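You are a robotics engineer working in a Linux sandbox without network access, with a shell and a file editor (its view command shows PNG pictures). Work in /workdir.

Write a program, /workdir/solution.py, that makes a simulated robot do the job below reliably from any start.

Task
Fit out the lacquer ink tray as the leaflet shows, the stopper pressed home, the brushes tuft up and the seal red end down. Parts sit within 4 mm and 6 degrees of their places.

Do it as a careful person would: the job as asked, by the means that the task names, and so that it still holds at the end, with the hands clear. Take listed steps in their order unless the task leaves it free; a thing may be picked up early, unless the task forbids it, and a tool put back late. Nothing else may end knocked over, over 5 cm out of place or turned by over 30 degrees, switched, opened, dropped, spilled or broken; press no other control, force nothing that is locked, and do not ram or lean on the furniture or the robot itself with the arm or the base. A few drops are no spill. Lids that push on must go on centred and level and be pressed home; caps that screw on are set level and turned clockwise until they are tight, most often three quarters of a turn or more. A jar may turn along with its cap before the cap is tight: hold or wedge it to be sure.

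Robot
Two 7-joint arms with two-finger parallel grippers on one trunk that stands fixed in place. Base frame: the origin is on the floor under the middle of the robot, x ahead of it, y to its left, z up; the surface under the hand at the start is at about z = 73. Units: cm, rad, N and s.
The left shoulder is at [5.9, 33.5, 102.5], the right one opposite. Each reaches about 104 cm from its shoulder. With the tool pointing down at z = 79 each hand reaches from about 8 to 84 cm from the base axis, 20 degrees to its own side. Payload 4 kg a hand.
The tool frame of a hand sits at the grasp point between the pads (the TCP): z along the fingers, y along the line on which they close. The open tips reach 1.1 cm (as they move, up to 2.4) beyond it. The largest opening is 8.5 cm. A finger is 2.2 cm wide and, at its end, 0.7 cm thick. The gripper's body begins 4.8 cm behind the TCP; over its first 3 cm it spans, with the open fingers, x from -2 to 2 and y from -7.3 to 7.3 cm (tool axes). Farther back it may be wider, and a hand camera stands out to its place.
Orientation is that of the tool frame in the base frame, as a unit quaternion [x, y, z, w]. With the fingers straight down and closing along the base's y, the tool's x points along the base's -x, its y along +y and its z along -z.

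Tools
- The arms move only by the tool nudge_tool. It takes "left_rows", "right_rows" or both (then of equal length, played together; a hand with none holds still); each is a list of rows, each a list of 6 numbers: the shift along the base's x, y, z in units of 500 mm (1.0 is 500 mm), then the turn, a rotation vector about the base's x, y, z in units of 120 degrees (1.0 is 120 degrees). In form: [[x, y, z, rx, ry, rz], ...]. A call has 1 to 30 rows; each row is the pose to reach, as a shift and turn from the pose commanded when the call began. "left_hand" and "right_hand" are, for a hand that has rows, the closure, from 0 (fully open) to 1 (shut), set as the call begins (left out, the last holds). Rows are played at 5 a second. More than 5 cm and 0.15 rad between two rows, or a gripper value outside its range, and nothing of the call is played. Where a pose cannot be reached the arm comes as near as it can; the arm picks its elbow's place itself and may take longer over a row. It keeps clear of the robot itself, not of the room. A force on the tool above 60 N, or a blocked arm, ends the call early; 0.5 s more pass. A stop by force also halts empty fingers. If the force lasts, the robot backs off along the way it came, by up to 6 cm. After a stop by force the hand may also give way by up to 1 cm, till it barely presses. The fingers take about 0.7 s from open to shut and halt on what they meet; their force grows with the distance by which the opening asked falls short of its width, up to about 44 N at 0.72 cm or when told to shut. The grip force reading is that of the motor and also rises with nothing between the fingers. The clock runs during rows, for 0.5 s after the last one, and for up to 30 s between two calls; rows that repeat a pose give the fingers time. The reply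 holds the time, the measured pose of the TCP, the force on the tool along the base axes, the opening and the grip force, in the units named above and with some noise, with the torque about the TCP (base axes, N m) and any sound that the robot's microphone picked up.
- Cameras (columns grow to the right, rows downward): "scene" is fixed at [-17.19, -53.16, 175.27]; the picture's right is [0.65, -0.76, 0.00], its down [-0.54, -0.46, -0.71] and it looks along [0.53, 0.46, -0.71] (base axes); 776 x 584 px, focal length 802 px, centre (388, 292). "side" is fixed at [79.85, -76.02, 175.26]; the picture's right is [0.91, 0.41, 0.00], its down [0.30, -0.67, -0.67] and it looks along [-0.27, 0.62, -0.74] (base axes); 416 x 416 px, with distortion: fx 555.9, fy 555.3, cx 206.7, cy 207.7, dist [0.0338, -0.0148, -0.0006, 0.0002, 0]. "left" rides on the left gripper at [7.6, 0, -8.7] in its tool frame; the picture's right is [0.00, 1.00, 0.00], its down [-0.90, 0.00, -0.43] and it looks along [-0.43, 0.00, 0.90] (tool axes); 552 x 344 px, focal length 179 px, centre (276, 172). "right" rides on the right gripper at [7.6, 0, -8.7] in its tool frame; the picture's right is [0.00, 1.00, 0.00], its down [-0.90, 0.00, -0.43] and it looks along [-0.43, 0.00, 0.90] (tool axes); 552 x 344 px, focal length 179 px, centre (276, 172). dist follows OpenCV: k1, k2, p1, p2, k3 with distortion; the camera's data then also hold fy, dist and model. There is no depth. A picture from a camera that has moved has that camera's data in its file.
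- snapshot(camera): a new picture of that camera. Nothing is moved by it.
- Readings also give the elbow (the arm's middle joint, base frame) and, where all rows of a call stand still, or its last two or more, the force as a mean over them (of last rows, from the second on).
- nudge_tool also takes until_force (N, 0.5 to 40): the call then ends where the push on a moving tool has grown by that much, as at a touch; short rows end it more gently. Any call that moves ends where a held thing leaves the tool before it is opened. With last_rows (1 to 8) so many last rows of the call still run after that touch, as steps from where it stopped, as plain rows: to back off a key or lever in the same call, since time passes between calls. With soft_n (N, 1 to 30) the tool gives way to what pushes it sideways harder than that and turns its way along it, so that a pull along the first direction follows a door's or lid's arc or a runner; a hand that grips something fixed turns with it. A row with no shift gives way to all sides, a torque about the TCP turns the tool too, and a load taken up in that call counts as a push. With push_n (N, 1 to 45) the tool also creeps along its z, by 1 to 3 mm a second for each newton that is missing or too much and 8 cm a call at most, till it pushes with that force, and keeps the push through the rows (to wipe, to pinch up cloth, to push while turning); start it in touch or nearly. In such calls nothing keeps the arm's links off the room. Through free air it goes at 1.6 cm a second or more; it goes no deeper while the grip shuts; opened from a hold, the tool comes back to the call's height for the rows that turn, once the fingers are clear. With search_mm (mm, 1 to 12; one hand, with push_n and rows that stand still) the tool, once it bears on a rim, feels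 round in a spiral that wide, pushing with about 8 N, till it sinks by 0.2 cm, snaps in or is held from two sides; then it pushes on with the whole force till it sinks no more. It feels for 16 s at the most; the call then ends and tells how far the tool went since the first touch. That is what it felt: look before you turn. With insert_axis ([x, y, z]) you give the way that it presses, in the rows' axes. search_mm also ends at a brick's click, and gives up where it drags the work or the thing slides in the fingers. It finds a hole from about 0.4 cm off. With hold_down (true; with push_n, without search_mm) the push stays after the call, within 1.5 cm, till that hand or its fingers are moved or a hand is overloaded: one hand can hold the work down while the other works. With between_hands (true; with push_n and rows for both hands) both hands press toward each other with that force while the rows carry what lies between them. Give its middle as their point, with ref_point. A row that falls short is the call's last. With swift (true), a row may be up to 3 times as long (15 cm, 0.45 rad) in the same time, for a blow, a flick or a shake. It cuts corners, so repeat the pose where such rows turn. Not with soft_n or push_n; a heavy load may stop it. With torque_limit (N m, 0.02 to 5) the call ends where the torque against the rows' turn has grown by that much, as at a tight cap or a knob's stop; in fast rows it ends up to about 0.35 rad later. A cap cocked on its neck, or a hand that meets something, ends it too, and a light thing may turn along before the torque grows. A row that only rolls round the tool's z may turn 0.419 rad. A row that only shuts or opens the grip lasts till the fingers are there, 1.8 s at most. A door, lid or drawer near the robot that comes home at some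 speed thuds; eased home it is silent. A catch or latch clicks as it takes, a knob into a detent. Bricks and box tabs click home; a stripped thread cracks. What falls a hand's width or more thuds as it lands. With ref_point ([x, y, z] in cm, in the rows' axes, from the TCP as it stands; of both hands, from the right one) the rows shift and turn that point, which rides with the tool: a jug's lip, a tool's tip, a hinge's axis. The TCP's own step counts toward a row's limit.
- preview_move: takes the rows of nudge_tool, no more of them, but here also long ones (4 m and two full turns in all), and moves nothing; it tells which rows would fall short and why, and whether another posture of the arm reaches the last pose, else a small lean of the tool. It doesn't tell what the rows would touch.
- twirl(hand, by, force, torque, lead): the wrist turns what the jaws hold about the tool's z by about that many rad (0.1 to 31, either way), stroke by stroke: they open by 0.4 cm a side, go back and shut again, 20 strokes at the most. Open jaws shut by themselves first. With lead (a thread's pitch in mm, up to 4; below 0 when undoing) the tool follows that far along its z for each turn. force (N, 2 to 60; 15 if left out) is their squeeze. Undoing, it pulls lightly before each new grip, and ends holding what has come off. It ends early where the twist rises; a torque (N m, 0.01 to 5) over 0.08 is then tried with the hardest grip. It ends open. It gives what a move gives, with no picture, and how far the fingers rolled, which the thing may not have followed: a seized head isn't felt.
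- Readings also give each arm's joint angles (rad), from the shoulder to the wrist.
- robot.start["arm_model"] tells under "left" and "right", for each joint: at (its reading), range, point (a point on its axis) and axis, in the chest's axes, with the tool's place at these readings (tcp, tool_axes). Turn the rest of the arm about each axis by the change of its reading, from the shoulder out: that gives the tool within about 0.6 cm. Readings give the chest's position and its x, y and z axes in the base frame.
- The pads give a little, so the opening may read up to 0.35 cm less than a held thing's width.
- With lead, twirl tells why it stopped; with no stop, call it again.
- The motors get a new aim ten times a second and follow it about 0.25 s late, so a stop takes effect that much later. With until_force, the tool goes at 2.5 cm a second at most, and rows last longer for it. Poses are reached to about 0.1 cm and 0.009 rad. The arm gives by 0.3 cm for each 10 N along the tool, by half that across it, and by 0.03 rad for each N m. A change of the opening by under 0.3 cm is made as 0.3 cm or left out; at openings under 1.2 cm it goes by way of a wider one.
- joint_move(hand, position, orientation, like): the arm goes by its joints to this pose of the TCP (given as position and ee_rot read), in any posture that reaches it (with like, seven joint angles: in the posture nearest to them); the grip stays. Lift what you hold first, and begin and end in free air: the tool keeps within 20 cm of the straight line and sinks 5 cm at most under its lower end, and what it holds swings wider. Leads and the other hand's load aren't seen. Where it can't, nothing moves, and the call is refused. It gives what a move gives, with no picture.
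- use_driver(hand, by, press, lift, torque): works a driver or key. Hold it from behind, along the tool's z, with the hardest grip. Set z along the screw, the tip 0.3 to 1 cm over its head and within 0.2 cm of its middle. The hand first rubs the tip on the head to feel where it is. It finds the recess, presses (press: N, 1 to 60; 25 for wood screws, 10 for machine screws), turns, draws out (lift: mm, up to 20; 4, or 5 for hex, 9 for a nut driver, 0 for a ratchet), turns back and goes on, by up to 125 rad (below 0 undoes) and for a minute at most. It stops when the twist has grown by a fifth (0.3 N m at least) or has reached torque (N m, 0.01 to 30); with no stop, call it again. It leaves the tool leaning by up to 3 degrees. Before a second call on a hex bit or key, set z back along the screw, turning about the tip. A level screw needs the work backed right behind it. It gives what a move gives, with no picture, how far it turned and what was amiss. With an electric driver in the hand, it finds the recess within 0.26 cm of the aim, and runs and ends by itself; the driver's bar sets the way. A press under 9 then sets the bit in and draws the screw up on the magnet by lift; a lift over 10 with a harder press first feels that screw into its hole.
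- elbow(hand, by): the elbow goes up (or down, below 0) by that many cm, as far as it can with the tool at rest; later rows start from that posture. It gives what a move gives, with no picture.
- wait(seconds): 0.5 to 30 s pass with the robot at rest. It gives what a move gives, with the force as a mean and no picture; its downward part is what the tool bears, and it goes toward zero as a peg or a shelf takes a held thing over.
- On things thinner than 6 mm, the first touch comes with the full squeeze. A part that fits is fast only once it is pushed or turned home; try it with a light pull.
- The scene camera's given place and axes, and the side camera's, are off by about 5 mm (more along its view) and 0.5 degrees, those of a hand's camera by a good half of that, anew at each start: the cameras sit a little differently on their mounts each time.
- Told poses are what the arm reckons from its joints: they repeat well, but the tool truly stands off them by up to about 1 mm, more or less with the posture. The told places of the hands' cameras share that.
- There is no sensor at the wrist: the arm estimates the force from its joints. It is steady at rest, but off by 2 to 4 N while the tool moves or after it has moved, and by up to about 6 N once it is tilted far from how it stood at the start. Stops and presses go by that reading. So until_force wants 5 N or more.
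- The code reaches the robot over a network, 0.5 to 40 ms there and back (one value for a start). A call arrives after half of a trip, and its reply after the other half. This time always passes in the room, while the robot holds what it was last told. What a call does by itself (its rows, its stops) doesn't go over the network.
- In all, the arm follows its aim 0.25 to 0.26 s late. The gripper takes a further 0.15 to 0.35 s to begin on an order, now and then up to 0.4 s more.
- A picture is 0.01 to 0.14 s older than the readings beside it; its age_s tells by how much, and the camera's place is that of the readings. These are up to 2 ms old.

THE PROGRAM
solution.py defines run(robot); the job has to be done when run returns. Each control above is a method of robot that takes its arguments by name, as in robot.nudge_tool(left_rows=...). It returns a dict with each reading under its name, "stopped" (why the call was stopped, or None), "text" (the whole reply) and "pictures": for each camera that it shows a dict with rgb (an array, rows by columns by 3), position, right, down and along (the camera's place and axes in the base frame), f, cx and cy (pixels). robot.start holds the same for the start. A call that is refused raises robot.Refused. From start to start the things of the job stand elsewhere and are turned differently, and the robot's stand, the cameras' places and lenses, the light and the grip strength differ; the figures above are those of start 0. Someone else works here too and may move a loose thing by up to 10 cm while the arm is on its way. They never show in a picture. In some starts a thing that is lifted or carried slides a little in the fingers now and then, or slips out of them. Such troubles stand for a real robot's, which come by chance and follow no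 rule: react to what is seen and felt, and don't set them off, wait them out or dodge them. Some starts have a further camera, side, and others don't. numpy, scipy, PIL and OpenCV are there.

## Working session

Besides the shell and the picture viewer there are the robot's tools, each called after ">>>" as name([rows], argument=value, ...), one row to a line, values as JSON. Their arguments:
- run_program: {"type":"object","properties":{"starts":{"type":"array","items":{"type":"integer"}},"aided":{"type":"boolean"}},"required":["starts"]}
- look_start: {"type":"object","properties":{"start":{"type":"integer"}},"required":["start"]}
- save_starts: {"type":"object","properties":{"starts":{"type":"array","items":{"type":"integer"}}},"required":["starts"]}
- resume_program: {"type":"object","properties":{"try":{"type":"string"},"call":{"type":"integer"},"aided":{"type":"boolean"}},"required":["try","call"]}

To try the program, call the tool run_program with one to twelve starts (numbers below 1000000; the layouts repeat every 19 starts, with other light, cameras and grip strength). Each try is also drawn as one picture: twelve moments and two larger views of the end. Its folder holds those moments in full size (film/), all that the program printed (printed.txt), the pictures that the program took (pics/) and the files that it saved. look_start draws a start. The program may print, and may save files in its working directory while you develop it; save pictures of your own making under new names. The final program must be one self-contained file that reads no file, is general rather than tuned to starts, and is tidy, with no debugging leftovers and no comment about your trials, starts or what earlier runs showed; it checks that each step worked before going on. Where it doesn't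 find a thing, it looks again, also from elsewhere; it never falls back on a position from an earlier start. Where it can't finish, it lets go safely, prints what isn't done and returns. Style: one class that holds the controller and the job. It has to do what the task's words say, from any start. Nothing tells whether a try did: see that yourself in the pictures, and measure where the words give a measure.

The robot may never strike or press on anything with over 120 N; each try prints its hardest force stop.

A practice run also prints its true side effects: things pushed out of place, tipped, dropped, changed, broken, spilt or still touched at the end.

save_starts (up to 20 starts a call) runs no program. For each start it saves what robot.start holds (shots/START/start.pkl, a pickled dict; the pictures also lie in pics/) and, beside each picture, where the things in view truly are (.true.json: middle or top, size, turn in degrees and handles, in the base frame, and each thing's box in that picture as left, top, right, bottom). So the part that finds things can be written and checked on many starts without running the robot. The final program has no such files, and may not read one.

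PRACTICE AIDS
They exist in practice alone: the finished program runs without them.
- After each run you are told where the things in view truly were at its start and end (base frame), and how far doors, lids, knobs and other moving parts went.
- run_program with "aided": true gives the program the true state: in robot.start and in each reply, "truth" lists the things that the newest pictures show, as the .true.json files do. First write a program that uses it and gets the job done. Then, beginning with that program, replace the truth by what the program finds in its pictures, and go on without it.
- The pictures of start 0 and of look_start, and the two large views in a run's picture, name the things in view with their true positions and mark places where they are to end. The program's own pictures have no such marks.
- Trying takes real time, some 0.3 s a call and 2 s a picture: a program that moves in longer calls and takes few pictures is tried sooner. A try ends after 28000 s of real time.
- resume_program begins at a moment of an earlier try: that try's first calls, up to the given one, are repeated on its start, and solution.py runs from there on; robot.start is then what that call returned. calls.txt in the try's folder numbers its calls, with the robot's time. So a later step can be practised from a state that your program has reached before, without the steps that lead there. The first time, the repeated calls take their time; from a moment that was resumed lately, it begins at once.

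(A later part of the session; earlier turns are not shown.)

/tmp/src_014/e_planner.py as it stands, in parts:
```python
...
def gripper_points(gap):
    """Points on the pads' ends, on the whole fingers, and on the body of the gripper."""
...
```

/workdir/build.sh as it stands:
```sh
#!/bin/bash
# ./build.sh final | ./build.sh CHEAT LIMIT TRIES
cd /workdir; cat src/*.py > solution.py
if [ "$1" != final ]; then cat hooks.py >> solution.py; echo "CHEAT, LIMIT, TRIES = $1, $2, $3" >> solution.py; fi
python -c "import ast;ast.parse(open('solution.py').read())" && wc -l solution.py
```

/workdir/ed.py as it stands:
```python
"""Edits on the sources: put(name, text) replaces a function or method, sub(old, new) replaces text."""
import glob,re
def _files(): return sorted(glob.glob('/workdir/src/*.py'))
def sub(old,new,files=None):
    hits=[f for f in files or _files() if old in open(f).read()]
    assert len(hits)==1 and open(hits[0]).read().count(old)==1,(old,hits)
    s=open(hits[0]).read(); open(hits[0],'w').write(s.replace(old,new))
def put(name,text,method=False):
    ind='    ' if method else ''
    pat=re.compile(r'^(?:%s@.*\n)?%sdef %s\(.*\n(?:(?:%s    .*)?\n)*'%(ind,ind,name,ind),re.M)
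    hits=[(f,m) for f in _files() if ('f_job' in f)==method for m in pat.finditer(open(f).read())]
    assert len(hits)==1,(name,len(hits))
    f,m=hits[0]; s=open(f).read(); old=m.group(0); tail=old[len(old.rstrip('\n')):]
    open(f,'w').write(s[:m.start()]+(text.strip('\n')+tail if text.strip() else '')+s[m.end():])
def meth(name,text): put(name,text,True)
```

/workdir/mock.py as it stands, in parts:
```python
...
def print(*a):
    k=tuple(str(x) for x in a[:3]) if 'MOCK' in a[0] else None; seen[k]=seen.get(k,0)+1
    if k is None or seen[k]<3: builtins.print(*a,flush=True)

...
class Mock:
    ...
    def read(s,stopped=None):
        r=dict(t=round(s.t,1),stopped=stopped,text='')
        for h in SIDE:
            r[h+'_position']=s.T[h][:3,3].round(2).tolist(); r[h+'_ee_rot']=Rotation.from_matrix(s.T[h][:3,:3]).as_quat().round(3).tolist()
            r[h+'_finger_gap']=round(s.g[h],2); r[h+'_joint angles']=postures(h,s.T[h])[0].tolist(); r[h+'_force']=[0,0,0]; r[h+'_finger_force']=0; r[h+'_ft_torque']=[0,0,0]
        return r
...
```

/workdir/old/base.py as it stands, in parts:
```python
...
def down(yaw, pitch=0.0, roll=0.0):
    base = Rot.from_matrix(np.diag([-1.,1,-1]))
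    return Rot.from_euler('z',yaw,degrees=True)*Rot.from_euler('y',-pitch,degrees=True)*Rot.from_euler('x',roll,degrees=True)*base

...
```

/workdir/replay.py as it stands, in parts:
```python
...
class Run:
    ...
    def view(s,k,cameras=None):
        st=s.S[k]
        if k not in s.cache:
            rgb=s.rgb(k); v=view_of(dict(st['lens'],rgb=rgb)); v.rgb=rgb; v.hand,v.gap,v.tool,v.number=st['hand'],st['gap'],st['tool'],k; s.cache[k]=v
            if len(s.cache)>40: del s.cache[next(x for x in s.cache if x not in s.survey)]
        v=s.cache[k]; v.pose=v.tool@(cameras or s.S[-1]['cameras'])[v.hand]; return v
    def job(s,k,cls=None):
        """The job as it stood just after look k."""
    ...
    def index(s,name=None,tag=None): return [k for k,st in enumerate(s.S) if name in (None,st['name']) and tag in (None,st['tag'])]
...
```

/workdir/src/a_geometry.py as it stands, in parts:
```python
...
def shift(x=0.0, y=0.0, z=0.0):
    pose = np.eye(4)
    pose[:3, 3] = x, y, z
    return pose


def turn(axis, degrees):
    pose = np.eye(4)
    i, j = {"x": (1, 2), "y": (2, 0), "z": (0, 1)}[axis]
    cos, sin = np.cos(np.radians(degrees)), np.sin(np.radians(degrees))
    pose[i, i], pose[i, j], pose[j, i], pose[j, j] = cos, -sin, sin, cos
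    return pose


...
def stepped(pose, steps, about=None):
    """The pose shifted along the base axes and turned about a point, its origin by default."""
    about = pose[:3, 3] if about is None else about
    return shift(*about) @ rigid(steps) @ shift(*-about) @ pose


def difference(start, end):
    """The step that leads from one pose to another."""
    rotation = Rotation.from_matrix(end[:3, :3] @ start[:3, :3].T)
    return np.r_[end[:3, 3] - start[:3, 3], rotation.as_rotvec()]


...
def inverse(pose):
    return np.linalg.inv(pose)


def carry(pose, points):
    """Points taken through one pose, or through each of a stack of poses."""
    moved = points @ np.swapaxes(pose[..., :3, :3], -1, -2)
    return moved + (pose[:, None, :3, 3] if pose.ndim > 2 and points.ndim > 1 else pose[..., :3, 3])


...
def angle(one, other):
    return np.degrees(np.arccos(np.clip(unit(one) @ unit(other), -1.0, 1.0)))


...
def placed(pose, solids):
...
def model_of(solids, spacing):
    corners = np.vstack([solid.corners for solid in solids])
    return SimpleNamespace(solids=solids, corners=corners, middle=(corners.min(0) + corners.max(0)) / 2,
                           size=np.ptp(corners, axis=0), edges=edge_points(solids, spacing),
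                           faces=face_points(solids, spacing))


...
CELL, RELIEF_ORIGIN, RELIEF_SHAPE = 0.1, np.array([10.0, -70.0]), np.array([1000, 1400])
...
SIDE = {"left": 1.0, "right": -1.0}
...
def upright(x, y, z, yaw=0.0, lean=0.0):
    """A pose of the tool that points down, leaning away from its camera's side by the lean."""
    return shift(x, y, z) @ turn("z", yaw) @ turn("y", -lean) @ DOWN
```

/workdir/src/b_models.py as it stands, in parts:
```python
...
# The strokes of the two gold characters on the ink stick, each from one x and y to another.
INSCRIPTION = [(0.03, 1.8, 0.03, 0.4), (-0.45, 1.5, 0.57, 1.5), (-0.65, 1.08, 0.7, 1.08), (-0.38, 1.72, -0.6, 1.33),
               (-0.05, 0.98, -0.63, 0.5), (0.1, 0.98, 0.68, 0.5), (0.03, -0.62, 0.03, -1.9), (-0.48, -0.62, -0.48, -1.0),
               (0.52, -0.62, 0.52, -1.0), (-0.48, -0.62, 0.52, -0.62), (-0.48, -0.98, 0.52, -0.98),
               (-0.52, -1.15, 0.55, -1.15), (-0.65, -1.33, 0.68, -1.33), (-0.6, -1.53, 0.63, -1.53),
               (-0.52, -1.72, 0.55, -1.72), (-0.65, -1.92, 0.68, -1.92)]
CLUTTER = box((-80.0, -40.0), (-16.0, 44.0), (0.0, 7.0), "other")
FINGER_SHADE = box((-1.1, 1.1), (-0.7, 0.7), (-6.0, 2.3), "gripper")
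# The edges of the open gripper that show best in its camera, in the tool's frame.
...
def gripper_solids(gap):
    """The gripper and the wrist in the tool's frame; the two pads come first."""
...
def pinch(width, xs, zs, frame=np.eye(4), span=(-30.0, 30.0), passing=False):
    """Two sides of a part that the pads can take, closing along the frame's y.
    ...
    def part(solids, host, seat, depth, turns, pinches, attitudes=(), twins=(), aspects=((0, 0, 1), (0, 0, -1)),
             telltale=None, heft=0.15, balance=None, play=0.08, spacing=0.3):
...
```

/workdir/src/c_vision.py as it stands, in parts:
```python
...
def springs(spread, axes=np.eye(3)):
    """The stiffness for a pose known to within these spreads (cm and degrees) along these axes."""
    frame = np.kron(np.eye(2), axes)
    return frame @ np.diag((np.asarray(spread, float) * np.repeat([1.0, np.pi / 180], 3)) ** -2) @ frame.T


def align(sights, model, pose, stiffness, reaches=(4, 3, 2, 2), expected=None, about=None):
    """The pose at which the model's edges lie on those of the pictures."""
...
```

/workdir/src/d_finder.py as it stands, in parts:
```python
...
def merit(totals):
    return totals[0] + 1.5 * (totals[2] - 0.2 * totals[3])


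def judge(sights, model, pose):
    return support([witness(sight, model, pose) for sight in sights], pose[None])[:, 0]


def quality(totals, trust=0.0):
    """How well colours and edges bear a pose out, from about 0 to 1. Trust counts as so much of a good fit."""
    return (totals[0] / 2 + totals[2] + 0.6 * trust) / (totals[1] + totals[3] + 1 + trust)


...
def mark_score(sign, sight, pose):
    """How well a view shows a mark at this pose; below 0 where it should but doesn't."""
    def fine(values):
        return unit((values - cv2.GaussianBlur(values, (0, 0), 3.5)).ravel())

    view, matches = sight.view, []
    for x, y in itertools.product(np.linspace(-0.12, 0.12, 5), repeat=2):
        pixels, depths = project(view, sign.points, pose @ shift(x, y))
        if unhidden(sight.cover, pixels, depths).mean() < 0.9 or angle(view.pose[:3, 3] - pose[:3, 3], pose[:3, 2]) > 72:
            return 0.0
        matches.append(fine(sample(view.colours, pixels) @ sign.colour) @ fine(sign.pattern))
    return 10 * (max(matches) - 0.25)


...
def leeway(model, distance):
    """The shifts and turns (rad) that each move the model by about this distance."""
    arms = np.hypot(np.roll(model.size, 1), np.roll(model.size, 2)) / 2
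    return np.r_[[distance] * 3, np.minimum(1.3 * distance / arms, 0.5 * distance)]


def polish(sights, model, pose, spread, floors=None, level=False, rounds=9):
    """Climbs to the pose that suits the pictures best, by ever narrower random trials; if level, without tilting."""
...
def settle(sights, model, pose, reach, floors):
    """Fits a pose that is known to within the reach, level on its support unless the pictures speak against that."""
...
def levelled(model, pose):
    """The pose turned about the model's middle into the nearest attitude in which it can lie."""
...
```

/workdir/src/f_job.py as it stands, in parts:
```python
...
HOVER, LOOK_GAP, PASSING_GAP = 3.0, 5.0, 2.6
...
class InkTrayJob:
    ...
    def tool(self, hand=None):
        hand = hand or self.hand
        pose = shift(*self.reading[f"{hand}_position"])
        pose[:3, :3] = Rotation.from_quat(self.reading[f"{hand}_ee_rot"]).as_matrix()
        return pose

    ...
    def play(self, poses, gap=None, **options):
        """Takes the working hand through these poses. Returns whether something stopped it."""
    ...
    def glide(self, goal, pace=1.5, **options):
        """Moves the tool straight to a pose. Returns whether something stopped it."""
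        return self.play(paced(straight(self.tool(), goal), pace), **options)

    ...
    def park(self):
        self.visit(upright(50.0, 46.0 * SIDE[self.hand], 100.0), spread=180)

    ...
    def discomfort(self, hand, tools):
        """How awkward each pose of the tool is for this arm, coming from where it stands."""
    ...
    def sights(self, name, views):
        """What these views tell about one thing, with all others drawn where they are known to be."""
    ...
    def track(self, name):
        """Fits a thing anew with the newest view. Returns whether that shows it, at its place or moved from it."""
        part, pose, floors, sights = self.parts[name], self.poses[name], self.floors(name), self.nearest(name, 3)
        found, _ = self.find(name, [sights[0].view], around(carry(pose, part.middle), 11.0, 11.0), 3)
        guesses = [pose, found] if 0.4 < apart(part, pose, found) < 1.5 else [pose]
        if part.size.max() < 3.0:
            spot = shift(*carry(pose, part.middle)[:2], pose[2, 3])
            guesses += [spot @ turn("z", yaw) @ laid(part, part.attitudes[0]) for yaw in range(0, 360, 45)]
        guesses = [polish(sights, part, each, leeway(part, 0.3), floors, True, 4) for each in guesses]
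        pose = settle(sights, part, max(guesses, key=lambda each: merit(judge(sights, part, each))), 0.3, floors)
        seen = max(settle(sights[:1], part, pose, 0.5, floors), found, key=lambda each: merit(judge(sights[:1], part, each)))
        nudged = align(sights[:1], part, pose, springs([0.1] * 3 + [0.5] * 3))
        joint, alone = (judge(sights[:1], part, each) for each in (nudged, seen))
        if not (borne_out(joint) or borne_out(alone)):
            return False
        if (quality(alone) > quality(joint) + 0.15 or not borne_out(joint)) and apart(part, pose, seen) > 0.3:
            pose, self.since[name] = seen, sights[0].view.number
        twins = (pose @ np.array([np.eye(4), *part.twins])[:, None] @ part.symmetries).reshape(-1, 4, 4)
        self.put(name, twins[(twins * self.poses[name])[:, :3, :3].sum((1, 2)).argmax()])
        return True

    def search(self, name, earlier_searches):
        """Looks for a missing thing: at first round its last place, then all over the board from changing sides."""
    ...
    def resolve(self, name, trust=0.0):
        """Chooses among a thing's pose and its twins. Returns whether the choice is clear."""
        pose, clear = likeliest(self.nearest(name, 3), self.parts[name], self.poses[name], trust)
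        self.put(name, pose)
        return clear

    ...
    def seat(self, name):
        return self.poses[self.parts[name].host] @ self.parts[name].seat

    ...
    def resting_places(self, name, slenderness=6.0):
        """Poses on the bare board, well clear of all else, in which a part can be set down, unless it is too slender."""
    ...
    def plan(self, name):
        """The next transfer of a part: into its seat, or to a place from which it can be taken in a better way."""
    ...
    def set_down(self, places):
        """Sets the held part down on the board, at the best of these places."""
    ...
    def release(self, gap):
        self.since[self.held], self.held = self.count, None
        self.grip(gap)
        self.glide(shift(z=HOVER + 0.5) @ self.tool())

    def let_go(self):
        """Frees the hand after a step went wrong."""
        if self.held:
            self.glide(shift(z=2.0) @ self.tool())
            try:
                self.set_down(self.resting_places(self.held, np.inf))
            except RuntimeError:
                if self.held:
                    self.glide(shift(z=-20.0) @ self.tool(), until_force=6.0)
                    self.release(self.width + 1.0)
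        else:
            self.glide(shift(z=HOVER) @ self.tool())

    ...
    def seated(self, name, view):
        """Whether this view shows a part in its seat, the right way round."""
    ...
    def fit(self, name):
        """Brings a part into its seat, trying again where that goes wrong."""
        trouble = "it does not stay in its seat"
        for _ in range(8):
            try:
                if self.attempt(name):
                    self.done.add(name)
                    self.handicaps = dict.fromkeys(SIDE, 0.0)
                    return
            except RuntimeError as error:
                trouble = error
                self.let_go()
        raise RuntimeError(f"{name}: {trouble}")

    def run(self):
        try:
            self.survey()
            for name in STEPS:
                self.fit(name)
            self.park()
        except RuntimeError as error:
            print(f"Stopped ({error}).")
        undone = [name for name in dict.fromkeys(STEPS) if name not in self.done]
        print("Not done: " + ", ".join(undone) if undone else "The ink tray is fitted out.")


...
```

View /workdir/v/a.png

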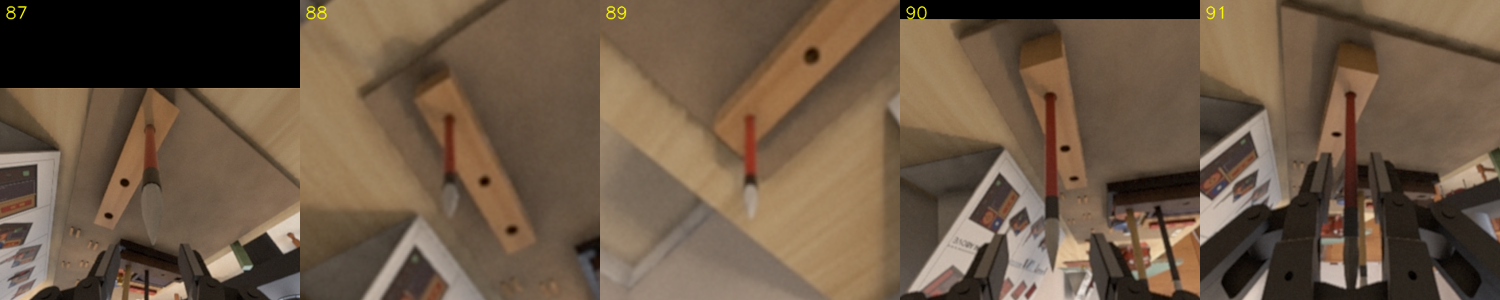

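```bash
cd /workdir && cat src/a_geometry.py; ./build.sh final; awk 'length>120{print FILENAME":"FNR": "length}' src/*.py | wc -l; python -m pyflakes solution.py 2>&1 | head
```

```text
"""Fits out the lacquer ink tray as its leaflet shows.

Every part is modelled by convex solids and found by fitting that model to pictures of the hand
cameras. A planner picks a grasp that is clear both where the part lies and where it belongs,
each part is set in by touch, and every step is checked before the next one begins.
Lengths are in cm, angles in degrees unless said otherwise, and a pose is a 4 x 4 matrix.
"""
import functools
import itertools
from types import SimpleNamespace

import cv2
import numpy as np
from scipy.spatial.transform import Rotation


# ---------------------------------------------------------------------------------- geometry

def shift(x=0.0, y=0.0, z=0.0):
    pose = np.eye(4)
    pose[:3, 3] = x, y, z
    return pose


def turn(axis, degrees):
    pose = np.eye(4)
    i, j = {"x": (1, 2), "y": (2, 0), "z": (0, 1)}[axis]
    cos, sin = np.cos(np.radians(degrees)), np.sin(np.radians(degrees))
    pose[i, i], pose[i, j], pose[j, i], pose[j, j] = cos, -sin, sin, cos
    return pose


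def rigid(steps):
    """Poses from six numbers each: a shift and a rotation vector (rad)."""
    steps = np.asarray(steps, float)
    poses = np.zeros(steps.shape[:-1] + (4, 4))
    poses[..., :3, :3] = Rotation.from_rotvec(steps[..., 3:]).as_matrix()
    poses[..., :3, 3] = steps[..., :3]
    poses[..., 3, 3] = 1.0
    return poses


def stepped(pose, steps, about=None):
    """The pose shifted along the base axes and turned about a point, its origin by default."""
    about = pose[:3, 3] if about is None else about
    return shift(*about) @ rigid(steps) @ shift(*-about) @ pose


def difference(start, end):
    """The step that leads from one pose to another."""
    rotation = Rotation.from_matrix(end[:3, :3] @ start[:3, :3].T)
    return np.r_[end[:3, 3] - start[:3, 3], rotation.as_rotvec()]


def flat(pose, height):
    """The level pose at this height that has the same place and bearing."""
    return shift(*pose[:2, 3], height) @ turn("z", np.degrees(np.arctan2(pose[1, 0], pose[0, 0])))


def inverse(pose):
    return np.linalg.inv(pose)


def carry(pose, points):
    """Points taken through one pose, or through each of a stack of poses."""
    moved = points @ np.swapaxes(pose[..., :3, :3], -1, -2)
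    return moved + (pose[:, None, :3, 3] if pose.ndim > 2 and points.ndim > 1 else pose[..., :3, 3])


def unit(vectors):
    return vectors / np.maximum(np.linalg.norm(vectors, axis=-1, keepdims=True), 1e-9)


def angle(one, other):
    return np.degrees(np.arccos(np.clip(unit(one) @ unit(other), -1.0, 1.0)))


def prism(lower, upper, material):
    """The convex solid between two rings of corners, each running counter-clockwise."""
    corners = np.vstack([lower, upper]).astype(float)
    lower, upper = np.split(corners, 2)
    sides = np.cross(np.roll(lower + upper, -1, 0) - lower - upper, upper - lower)
    top = np.cross(lower[1] - lower[0], lower[2] - lower[1])
    normals = unit(np.vstack([sides, top, -top]))
    return SimpleNamespace(corners=corners, normals=normals, material=material,
                           offsets=(corners @ normals.T).max(0))


def box(xs, ys, zs, material):
    ring = [(xs[0], ys[0]), (xs[1], ys[0]), (xs[1], ys[1]), (xs[0], ys[1])]
    return prism([(*p, zs[0]) for p in ring], [(*p, zs[1]) for p in ring], material)


def block(width, length, zs, material, at=(0.0, 0.0)):
    return box(at[0] + np.array([-0.5, 0.5]) * width, at[1] + np.array([-0.5, 0.5]) * length,
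               zs, material)


def drum(radii, zs, material, at=(0.0, 0.0)):
    """An upright cylinder, or with two radii a cone."""
    radii = np.broadcast_to(radii, 2)
    count = 24 if radii.max() > 1.0 else 16
    phase = np.arange(count) * 2 * np.pi / count
    ring = np.c_[np.cos(phase), np.sin(phase), np.zeros(count)] / np.cos(np.pi / count) ** 0.5
    return prism(*(ring * r + (*at, z) for r, z in zip(radii, zs)), material)


def wedge(xs, ring, material):
    """A solid with this outline in y and z."""
    return prism(*([(x, *p) for p in ring] for x in xs), material)


def hoop(inner, outer, zs, material, count=20):
    """A round wall, made of straight pieces."""
    pieces = []
    for a, b in zip(range(count), range(1, count + 1)):
        ring = [r * np.exp(2j * np.pi * k / count) / np.cos(np.pi / count) ** 0.5
                for r, k in ((inner, a), (outer, a), (outer, b), (inner, b))]
        pieces.append(prism(*([(p.real, p.imag, z) for p in ring] for z in zs), material))
    return pieces


def placed(pose, solids):
    result = []
    for solid in solids:
        normals = solid.normals @ pose[:3, :3].T
        result.append(SimpleNamespace(corners=carry(pose, solid.corners), normals=normals,
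                                      offsets=solid.offsets + normals @ pose[:3, 3],
                                      material=solid.material))
    return result


def clearance(points, solids, limit=3.0):
    """How far each point is from the solids, up to a limit; below 0 it is inside one."""
    result = np.full(len(points), float(limit))
    low, high = points.min(0) - limit, points.max(0) + limit
    for solid in solids:
        if (solid.corners.max(0) > low).all() and (solid.corners.min(0) < high).all():
            result = np.minimum(result, (solid.normals @ points.T - solid.offsets[:, None]).max(0))
    return result


def strike(solid, origin, rays):
    """How far along each ray the solid is met (inf for a miss), and on which face."""
    slope = (solid.normals @ rays.T) + 1e-12
    reach = (solid.offsets - solid.normals @ origin)[:, None] / slope
    enter = np.where(slope < 0, reach, -np.inf)
    near, far = enter.max(0), np.where(slope > 0, reach, np.inf).min(0)
    return np.where((near < far) & (near > 0), near, np.inf), enter.argmax(0)


def edge_points(solids, spacing):
    """Points along all edges of the solids, with the direction and the length that each stands for."""
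    rows = []
    for solid in solids:
        lower, upper = np.split(solid.corners, 2)
        for a, b in zip(np.vstack([lower, upper, lower]),
                        np.vstack([np.roll(lower, -1, 0), np.roll(upper, -1, 0), upper])):
            length = np.linalg.norm(b - a)
            if length > 0.04:
                count = int(length / spacing + 0.987)
                for share in (np.arange(count) + 0.5) / count:
                    rows.append([*(a + share * (b - a)), *((b - a) / length), length / count])
    rows = np.array(rows)
    rows = rows[clearance(rows[:, :3], solids) > -0.004]
    return SimpleNamespace(points=rows[:, :3], along=rows[:, 3:6], length=rows[:, 6])


def face_points(solids, spacing):
    """Points spread evenly over the outside of the solids, with their normals and materials."""
    rows = []
    for solid in solids:
        lower, upper = np.split(solid.corners, 2)
        sides = np.stack([lower, np.roll(lower, -1, 0), np.roll(upper, -1, 0), upper], 1)
        for ring, normal in zip([*sides, upper, lower], solid.normals):
            rows += [[*ring[0], *(b - ring[0]), *(c - b), *normal, MATERIALS.index(solid.material)]
                     for b, c in zip(ring[1:], ring[2:])]
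    rows = np.array(rows)
    counts = np.linalg.norm(np.cross(rows[:, 3:6], rows[:, 6:9]), axis=1) / (2 * spacing ** 2)
    numbers = np.arange(int(counts.sum())) + 0.5
    pick = np.searchsorted(counts.cumsum(), numbers)
    rows, out = rows[pick], np.sqrt((counts.cumsum()[pick] - numbers) / counts[pick])[:, None]
    points = rows[:, :3] + out * (rows[:, 3:6] + (numbers * 0.618034 % 1)[:, None] * rows[:, 6:9])
    bare = clearance(points + 0.001 * rows[:, 9:12], solids) > 0
    return SimpleNamespace(points=points[bare], normals=rows[bare, 9:12], materials=rows[bare, 12].astype(int),
                           area=spacing ** 2)


def model_of(solids, spacing):
    corners = np.vstack([solid.corners for solid in solids])
    return SimpleNamespace(solids=solids, corners=corners, middle=(corners.min(0) + corners.max(0)) / 2,
                           size=np.ptp(corners, axis=0), edges=edge_points(solids, spacing),
                           faces=face_points(solids, spacing))


def wire_model(lines, count=10):
    """A model that has nothing but edges: these lines from one point to another, and their mirror images in y."""
    starts, ends = np.split(np.repeat(np.vstack([lines, np.array(lines) * ((1, -1, 1) * 2)]), count, 0), 2, axis=1)
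    shares = (np.arange(len(starts))[:, None] % count + 0.5) / count
    return SimpleNamespace(solids=[], edges=SimpleNamespace(
        points=starts + shares * (ends - starts), along=unit(ends - starts),
        length=np.linalg.norm(ends - starts, axis=1) / count))


# A relief is a map of the greatest height of the solids over each cell of the working area.
CELL, RELIEF_ORIGIN, RELIEF_SHAPE = 0.1, np.array([10.0, -70.0]), np.array([1000, 1400])


def relief_of(solids, onto=None):
    relief = np.zeros(RELIEF_SHAPE, np.float32) if onto is None else onto.copy()
    for solid in solids:
        low, high = cells(solid.corners.min(0)), cells(solid.corners.max(0)) + 1
        xs, ys = (RELIEF_ORIGIN[k] + CELL * (np.arange(low[k], high[k], dtype=np.float32) + 0.5) for k in (0, 1))
        top, bottom = np.inf, -np.inf
        for (nx, ny, nz), offset in zip(solid.normals, solid.offsets):
            level = ((offset - nx * xs)[:, None] - ny * ys) / (nz if abs(nz) > 1e-4 else 1e-4)
            top, bottom = (top, np.maximum(bottom, level)) if nz < -1e-4 else (np.minimum(top, level), bottom)
        window = relief[low[0]:high[0], low[1]:high[1]]
        window[:] = np.where(top > bottom, np.maximum(window, top), window)
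    return relief


def cells(points):
    return np.clip(((points[..., :2] - RELIEF_ORIGIN) / CELL).astype(int), 0, RELIEF_SHAPE - 1)


def heights(relief, points):
    index = cells(points)
    return relief[index[..., 0], index[..., 1]]


def headroom(relief, points):
    """How far each set of points can sink before it meets the relief."""
    return (points[..., 2] - heights(relief, points)).min(-1)


def widened(relief, margin):
    """The relief with everything grown sideways by the margin, or below 0 shrunk."""
    width = 2 * round(abs(margin) / CELL) + 1
    return (cv2.dilate if margin > 0 else cv2.erode)(relief, np.ones((width, width), np.uint8))


# ------------------------------------------------------------------------------------ the arms

SIDE = {"left": 1.0, "right": -1.0}
SHOULDER = np.array([6.0, 33.0, 102.48])
UPPER_ARM, FOREARM, WRIST = 42.08, 31.43, 30.95
LINK_OFFSETS = 1.18, -1.29
JOINT_LIMITS = np.array([[-3.05, -2.2, -3.05, 0.035, -3.05, -2.04, -3.05],
                         [3.05, 2.2, 3.05, 2.53, 3.05, 2.04, 3.05]])
SWIVELS = np.radians(np.arange(-10, 61, 10.0))
DOWN = np.diag([-1.0, 1.0, -1.0, 1.0])


def mirrored(hand, pose):
    """The right arm is the mirror image of the left one."""
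    mirror = np.diag([1.0, SIDE[hand], 1.0, 1.0])
    return mirror @ pose @ mirror


def postures(hand, tools):
    """For each pose of the tool the most comfortable joint angles, and how awkward even these are."""
    tools = mirrored(hand, tools)[..., None, :3, :]
    up, tool_x, tool_z = np.array([0.0, 0.0, 1.0]), tools[..., 0], tools[..., 2]
    line = aim = tools[..., 3] - WRIST * tool_z - SHOULDER + np.zeros((len(SWIVELS), 1))
    for _ in range(3):
        span = np.linalg.norm(aim, axis=-1, keepdims=True)
        way = aim / span
        outward = unit(np.cross(up, way))
        bulge = np.cos(SWIVELS)[:, None] * np.cross(way, outward) + np.sin(SWIVELS)[:, None] * outward
        cosine = np.clip((UPPER_ARM ** 2 + span ** 2 - FOREARM ** 2) / (2 * UPPER_ARM * span), -1, 0.9999)
        upper = cosine * way + np.sqrt(1 - cosine ** 2) * bulge
        fore = unit(aim - UPPER_ARM * upper)
        axis2, axis4 = unit(np.cross(up, upper)), unit(np.cross(bulge, way))
        aim = line - LINK_OFFSETS[0] * axis2 - LINK_OFFSETS[1] * axis4
    axis6 = unit(np.cross(fore, tool_z))

    def swing(a, b, axis):
        return np.arctan2((np.cross(a, b) * axis).sum(-1), (a * b).sum(-1))

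    joints = np.stack([-np.arctan2(upper[..., 1], upper[..., 0]), np.arccos(upper[..., 2]),
                       swing(axis2, axis4, upper), swing(upper, fore, axis4),
                       swing(axis4, axis6, fore), swing(fore, tool_z, axis6),
                       swing(np.cross(axis6, tool_z), -tool_x, tool_z)], -1)
    room = np.minimum(joints - JOINT_LIMITS[0], JOINT_LIMITS[1] - joints)
    cost = (1.5 * (SWIVELS - 0.35) ** 2 + 6 * (np.maximum(0.45 - room, 0) ** 2).sum(-1)
            + 6 * np.maximum(0.3 - joints[..., 1], 0) ** 2 + 10 * np.maximum(0.6 - joints[..., 5], 0) ** 2
            + 2 * np.maximum(abs(joints[..., 4]) - 0.9, 0) ** 2)
    cost[(room.min(-1) < 0.1) | (span[..., 0] > UPPER_ARM + FOREARM - 0.7) | (joints[..., 1] < 0.1)] = np.inf
    return np.take_along_axis(joints, cost.argmin(-1)[..., None, None], -2)[..., 0, :], cost.min(-1)


def upright(x, y, z, yaw=0.0, lean=0.0):
    """A pose of the tool that points down, leaning away from its camera's side by the lean."""
    return shift(x, y, z) @ turn("z", yaw) @ turn("y", -lean) @ DOWN
1965 solution.py
23
python3.13: No module named pyflakes
```

```bash
cd /workdir && awk 'length>120{print substr(FILENAME,5,1)":"FNR": "$0}' src/*.py; python - <<'EOF'
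import ast,re
s=open('/workdir/solution.py').read(); t=ast.parse(s)
names=[]
for n in ast.walk(t):
    if isinstance(n,(ast.FunctionDef,)): names.append(n.name)
for n in t.body:
    if isinstance(n,ast.Assign):
        for x in ast.walk(n.targets[0]):
            if isinstance(x,ast.Name): names.append(x.id)
print('unused',[n for n in set(names) if len(re.findall(r'\b%s\b'%n,s))<2])
for f in ast.walk(t):
    if isinstance(f,ast.FunctionDef):
        st={x.id for x in ast.walk(f) if isinstance(x,ast.Name) and isinstance(x.ctx,ast.Store)}|{a.arg for a in f.args.args}
        ld={x.id for x in ast.walk(f) if isinstance(x,ast.Name) and isinstance(x.ctx,ast.Load)}
        if st-ld-{'_','self'}: print(f.name,st-ld-{'_','self'})
print([m for m in re.findall(r'^    "([a-z ]+)": \(',s,re.M) if s.count('"%s"'%m)<2])
EOF
```

```text
b:40: LOOK_ALIKES = {"paulownia": ["table", "paper"], "ebony": ["board", "lacquer", "walnut"], "horn": ["board", "lacquer", "walnut"]}
b:45:                (-0.05, 0.98, -0.63, 0.5), (0.1, 0.98, 0.68, 0.5), (0.03, -0.62, 0.03, -1.9), (-0.48, -0.62, -0.48, -1.0),
b:141:     it the last allowance of that way. It is the same after 1 / turns of a full turn, and can lie in any of its attitudes,
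b:205:                         telltale=functools.partial(shape_score, model_of(spout, 0.12)), heft=0.5, balance=2.0, play=0.4, spacing=0.25),
c:73:     return (reach[0] > distance - 0.05) & (border | (material[1] != material[2]) | ((normal[1] * normal[2]).sum(1) < 0.8) & (reach[1] < 1e3))
c:105:     weight = contrast[pick] ** 2 / (contrast[pick] ** 2 + EDGE_NOISE ** 2) * np.minimum(np.linalg.norm(run, axis=1) / 3, 1.0)
d:145:         if unhidden(sight.cover, pixels, depths).mean() < 0.9 or angle(view.pose[:3, 3] - pose[:3, 3], pose[:3, 2]) > 72:
d:173:     peaks = (steps >= np.maximum(np.roll(steps, 1), np.roll(steps, -1))) & (reaches > -1.2) & (reaches < 2.9) & (scores > 0.1)
d:260:     level = max((polish(sights, model, levelled(model, each), leeway(model, reach), floors, True, 6) for each in (pose, free)),
d:263:     level = align(sights, model, shift(z=-min(gaps, key=abs)) @ level, springs([0.3, 0.3, 0.03, 0.1, 0.1, 4]), (3, 2, 2))
d:272:     return max(clearance(carry(inverse(b) @ a, model.corners), model.solids).max() for a, b in ((one, other), (other, one)))
d:298:     grid = np.stack(np.meshgrid(*(np.arange(low, high, pitch) for low, high in area), [0.0], indexing="ij"), -1)[:, :, 0]
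e:34:     cost = 0.6 / np.maximum(bite, 0.1) ** 2 + part.heft * np.linalg.norm(carry(pinch.frame, contacts) - part.balance, axis=1)
f:123:         before, after = (shift(*wrist) @ shift(*WRIST * pose[:3, 2] - pose[:3, 3]) @ pose for pose in (self.tool(), goal))
f:156:         goals = np.array([stepped(goal, difference(np.eye(4), turn("y", -lean) @ turn("z", yaw))) for yaw, lean in turns])
f:174:         costs = np.array([cost + self.discomfort(hand, tools) + 2 * np.isinf(self.discomfort(hand, shift(z=12.0) @ tools))
f:276:         trials = [polish(clearest(sights, part, pose, 2), part, pose, leeway(part, 0.7), floors, True, 3) for pose in trials]
f:388:         seen = max(settle(sights[:1], part, pose, 0.5, floors), found, key=lambda each: merit(judge(sights[:1], part, each)))
f:477:         """Poses on the bare board, well clear of all else, in which a part can be set down, unless it is too slender."""
f:588:         giver, points = placed(inverse(self.hold), gripper_solids(PASSING_GAP)), np.vstack(gripper_points(PASSING_GAP)[1:])
f:647:         rivals = [align(sights, host, each, springs([0.3, 0.3, 0.05, 0.25, 0.25, 2.0]), (3, 2, 2), about=part.seat[:3, 3])
f:745:         off = max(np.linalg.norm(carry(pose, point) - carry(seat, point)) for point in (np.zeros(3), part.middle * (0, 0, 1)))
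f:754:         sights, floors = self.sights(name, [view]), (np.full(RELIEF_SHAPE, seat[2, 3], np.float32), self.floors(name)[1])
unused ['__init__']
[]
```

```bash
cd /workdir && cat > e1.py <<'EOF'
from ed import *
import re
sub('''LOOK_ALIKES = {"paulownia": ["table", "paper"], "ebony": ["board", "lacquer", "walnut"], "horn": ["board", "lacquer", "walnut"]}''',
'''LOOK_ALIKES = {"paulownia": ["table", "paper"], "ebony": ["board", "lacquer", "walnut"],
               "horn": ["board", "lacquer", "walnut"]}''')
s=open('src/b_models.py').read()
m=re.search(r'INSCRIPTION = \[.*?\]\n',s,re.S)
sub(m.group(0),'''INSCRIPTION = [(0.03, 1.8, 0.03, 0.4), (-0.45, 1.5, 0.57, 1.5), (-0.65, 1.08, 0.7, 1.08),
               (-0.38, 1.72, -0.6, 1.33), (-0.05, 0.98, -0.63, 0.5), (0.1, 0.98, 0.68, 0.5),
               (0.03, -0.62, 0.03, -1.9), (-0.48, -0.62, -0.48, -1.0), (0.52, -0.62, 0.52, -1.0),
               (-0.48, -0.62, 0.52, -0.62), (-0.48, -0.98, 0.52, -0.98), (-0.52, -1.15, 0.55, -1.15),
               (-0.65, -1.33, 0.68, -1.33), (-0.6, -1.53, 0.63, -1.53), (-0.52, -1.72, 0.55, -1.72),
               (-0.65, -1.92, 0.68, -1.92)]
''')
m=re.search(r'    A part has its seat in the frame.*?    """\n',s,re.S)
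sub(m.group(0),'''    A part has its seat in the frame of its host and goes in by its depth, with some play. It is in its guides once
    less than snug is left of that way, and the fingers may leave it the last allowance. It is the same after
    1 / turns of a full turn, and can lie in any of its attitudes, the usual one first. It is easily taken for its
    twins; its telltale scores each of them, and is seen best from its aspects. The fingers should take it near
    its balance point, the more so the greater its heft.
    """
''')
sub('''model_of(spout, 0.12)), heft=0.5, balance=2.0, play=0.4, spacing=0.25),''','''model_of(spout, 0.12)),
                        heft=0.5, balance=2.0, play=0.4, spacing=0.25),''')
sub('''    return (reach[0] > distance - 0.05) & (border | (material[1] != material[2]) | ((normal[1] * normal[2]).sum(1) < 0.8) & (reach[1] < 1e3))''',
'''    fold = ((normal[1] * normal[2]).sum(1) < 0.8) & (reach[1] < 1e3)
    return (reach[0] > distance - 0.05) & (border | fold | (material[1] != material[2]))''')
sub('''EDGE_NOISE ** 2) * np.minimum(np.linalg.norm(run, axis=1) / 3, 1.0)''','''EDGE_NOISE ** 2)
    weight = weight * np.minimum(np.linalg.norm(run, axis=1) / 3, 1.0)''')
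sub('''    view, matches = sight.view, []
''','''    view, matches = sight.view, []
    slant = angle(view.pose[:3, 3] - pose[:3, 3], pose[:3, 2])
''')
sub('''or angle(view.pose[:3, 3] - pose[:3, 3], pose[:3, 2]) > 72:''','''or slant > 72:''')
sub('''    peaks = (steps >= np.maximum(np.roll(steps, 1), np.roll(steps, -1))) & (reaches > -1.2) & (reaches < 2.9) & (scores > 0.1)
''','''    peaks = steps >= np.maximum(np.roll(steps, 1), np.roll(steps, -1))
    peaks &= (reaches > -1.2) & (reaches < 2.9) & (scores > 0.1)
''')
sub('''    level = max((polish(sights, model, levelled(model, each), leeway(model, reach), floors, True, 6) for each in (pose, free)),
                key=lambda each: merit(judge(sights, model, each)))
''','''    level = fittest(sights, model, [polish(sights, model, levelled(model, each), leeway(model, reach), floors, True, 6)
                                    for each in (pose, free)])
''')
sub('''def quality(totals, trust=0.0):''','''def fittest(sights, model, poses):
    return max(poses, key=lambda pose: merit(judge(sights, model, pose)))


def quality(totals, trust=0.0):''')
sub('''    level = align(sights, model, shift(z=-min(gaps, key=abs)) @ level, springs([0.3, 0.3, 0.03, 0.1, 0.1, 4]), (3, 2, 2))
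''','''    level = shift(z=-min(gaps, key=abs)) @ level
    level = align(sights, model, level, springs([0.3, 0.3, 0.03, 0.1, 0.1, 4]), (3, 2, 2))
''')
sub('''model.solids).max() for a, b in ((one, other), (other, one)))''','''model.solids).max()
               for a, b in ((one, other), (other, one)))''')
sub('''    grid = np.stack(np.meshgrid(*(np.arange(low, high, pitch) for low, high in area), [0.0], indexing="ij"), -1)[:, :, 0]
''','''    axes = [np.arange(low, high, pitch) for low, high in area]
    grid = np.stack(np.meshgrid(*axes, [0.0], indexing="ij"), -1)[:, :, 0]
''')
sub('''    cost = 0.6 / np.maximum(bite, 0.1) ** 2 + part.heft * np.linalg.norm(carry(pinch.frame, contacts) - part.balance, axis=1)
''','''    lever = np.linalg.norm(carry(pinch.frame, contacts) - part.balance, axis=1)
    cost = 0.6 / np.maximum(bite, 0.1) ** 2 + part.heft * lever
''')
sub('''pose[:3, 3]) @ pose for pose in (self.tool(), goal))''','''pose[:3, 3]) @ pose
                         for pose in (self.tool(), goal))''')
sub('''        goals = np.array([stepped(goal, difference(np.eye(4), turn("y", -lean) @ turn("z", yaw))) for yaw, lean in turns])
''','''        goals = stepped(goal, [difference(np.eye(4), turn("y", -lean) @ turn("z", yaw)) for yaw, lean in turns])
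''')
sub('''        costs = np.array([cost + self.discomfort(hand, tools) + 2 * np.isinf(self.discomfort(hand, shift(z=12.0) @ tools))
                          for hand in SIDE])
''','''        above = shift(z=12.0) @ tools
        costs = np.array([cost + self.discomfort(hand, tools) + 2 * np.isinf(self.discomfort(hand, above))
                          for hand in SIDE])
''')
sub('''floors, True, 3) for pose in trials]''','''floors, True, 3)
                  for pose in trials]''')
sub('''        pose = settle(sights, part, max(guesses, key=lambda each: merit(judge(sights, part, each))), 0.3, floors)
        seen = max(settle(sights[:1], part, pose, 0.5, floors), found, key=lambda each: merit(judge(sights[:1], part, each)))
''','''        pose = settle(sights, part, fittest(sights, part, guesses), 0.3, floors)
        seen = fittest(sights[:1], part, [settle(sights[:1], part, pose, 0.5, floors), found])
''')
sub('''"""Poses on the bare board, well clear of all else, in which a part can be set down, unless it is too slender."""''',
'''"""Poses on the bare board, well clear of all else, in which a part can be set down and is not too slender."""''')
sub('''        giver, points = placed(inverse(self.hold), gripper_solids(PASSING_GAP)), np.vstack(gripper_points(PASSING_GAP)[1:])
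''','''        giver = placed(inverse(self.hold), gripper_solids(PASSING_GAP))
        points = np.vstack(gripper_points(PASSING_GAP)[1:])
''')
sub('''        rivals = [align(sights, host, each, springs([0.3, 0.3, 0.05, 0.25, 0.25, 2.0]), (3, 2, 2), about=part.seat[:3, 3])
''','''        stiffness = springs([0.3, 0.3, 0.05, 0.25, 0.25, 2.0])
        rivals = [align(sights, host, each, stiffness, (3, 2, 2), about=part.seat[:3, 3])
''')
sub('''        off = max(np.linalg.norm(carry(pose, point) - carry(seat, point)) for point in (np.zeros(3), part.middle * (0, 0, 1)))
''','''        points = np.array([np.zeros(3), part.middle * (0, 0, 1)])
        off = np.linalg.norm(carry(pose, points) - carry(seat, points), axis=1).max()
''')
sub('''        sights, floors = self.sights(name, [view]), (np.full(RELIEF_SHAPE, seat[2, 3], np.float32), self.floors(name)[1])
''','''        sights = self.sights(name, [view])
        floors = np.full(RELIEF_SHAPE, seat[2, 3], np.float32), self.floors(name)[1]
''')
sub('import functools\n','import contextlib\nimport functools\n')
meth('let_go','''
    def let_go(self):
        """Frees the hand after a step went wrong. A held part goes onto the bare board, or else straight down."""
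        with contextlib.suppress(RuntimeError):
            self.glide(shift(z=2.0 if self.held else HOVER) @ self.tool())
            if self.held:
                self.set_down(self.resting_places(self.held, np.inf))
        with contextlib.suppress(RuntimeError):
            if self.held:
                self.glide(shift(z=-20.0) @ self.tool(), until_force=6.0)
                self.release(self.width + 1.0)
''')
sub('''            except RuntimeError as error:
                trouble = error''','''            except (RuntimeError, ValueError) as error:
                trouble = error''')
sub('''                self.fit(name)
            self.park()
        except RuntimeError as error:
            print(f"Stopped ({error}).")
''','''                self.fit(name)
        except RuntimeError as error:
            print(f"Stopped ({error}).")
        with contextlib.suppress(RuntimeError):
            self.park()
''')
EOF
./py e1.py; awk 'length>120{print substr(FILENAME,5,1)":"FNR": "$0}' src/*.py; ./build.sh False 1400 5; ./py -c "
from replay import *
r=Run('018_start53'); k=r.index('red brush','approach')[0]; j=r.job(k); print(j.track('red brush')); g=stepped(upright(50,0,90),[difference(np.eye(4), turn('y', -l) @ turn('z', y)) for y,l in ((0,0),(10,20))]); print(g.shape)
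k=r.index('ink stick','move')[-1]; j=r.job(k); print(j.seated('ink stick',r.view(k)), j.resolve('ink stick'), j.plan('seal').cost)"
```

```text
2121 solution.py
True
(2, 4, 4)
True True 1.113976268460581
```

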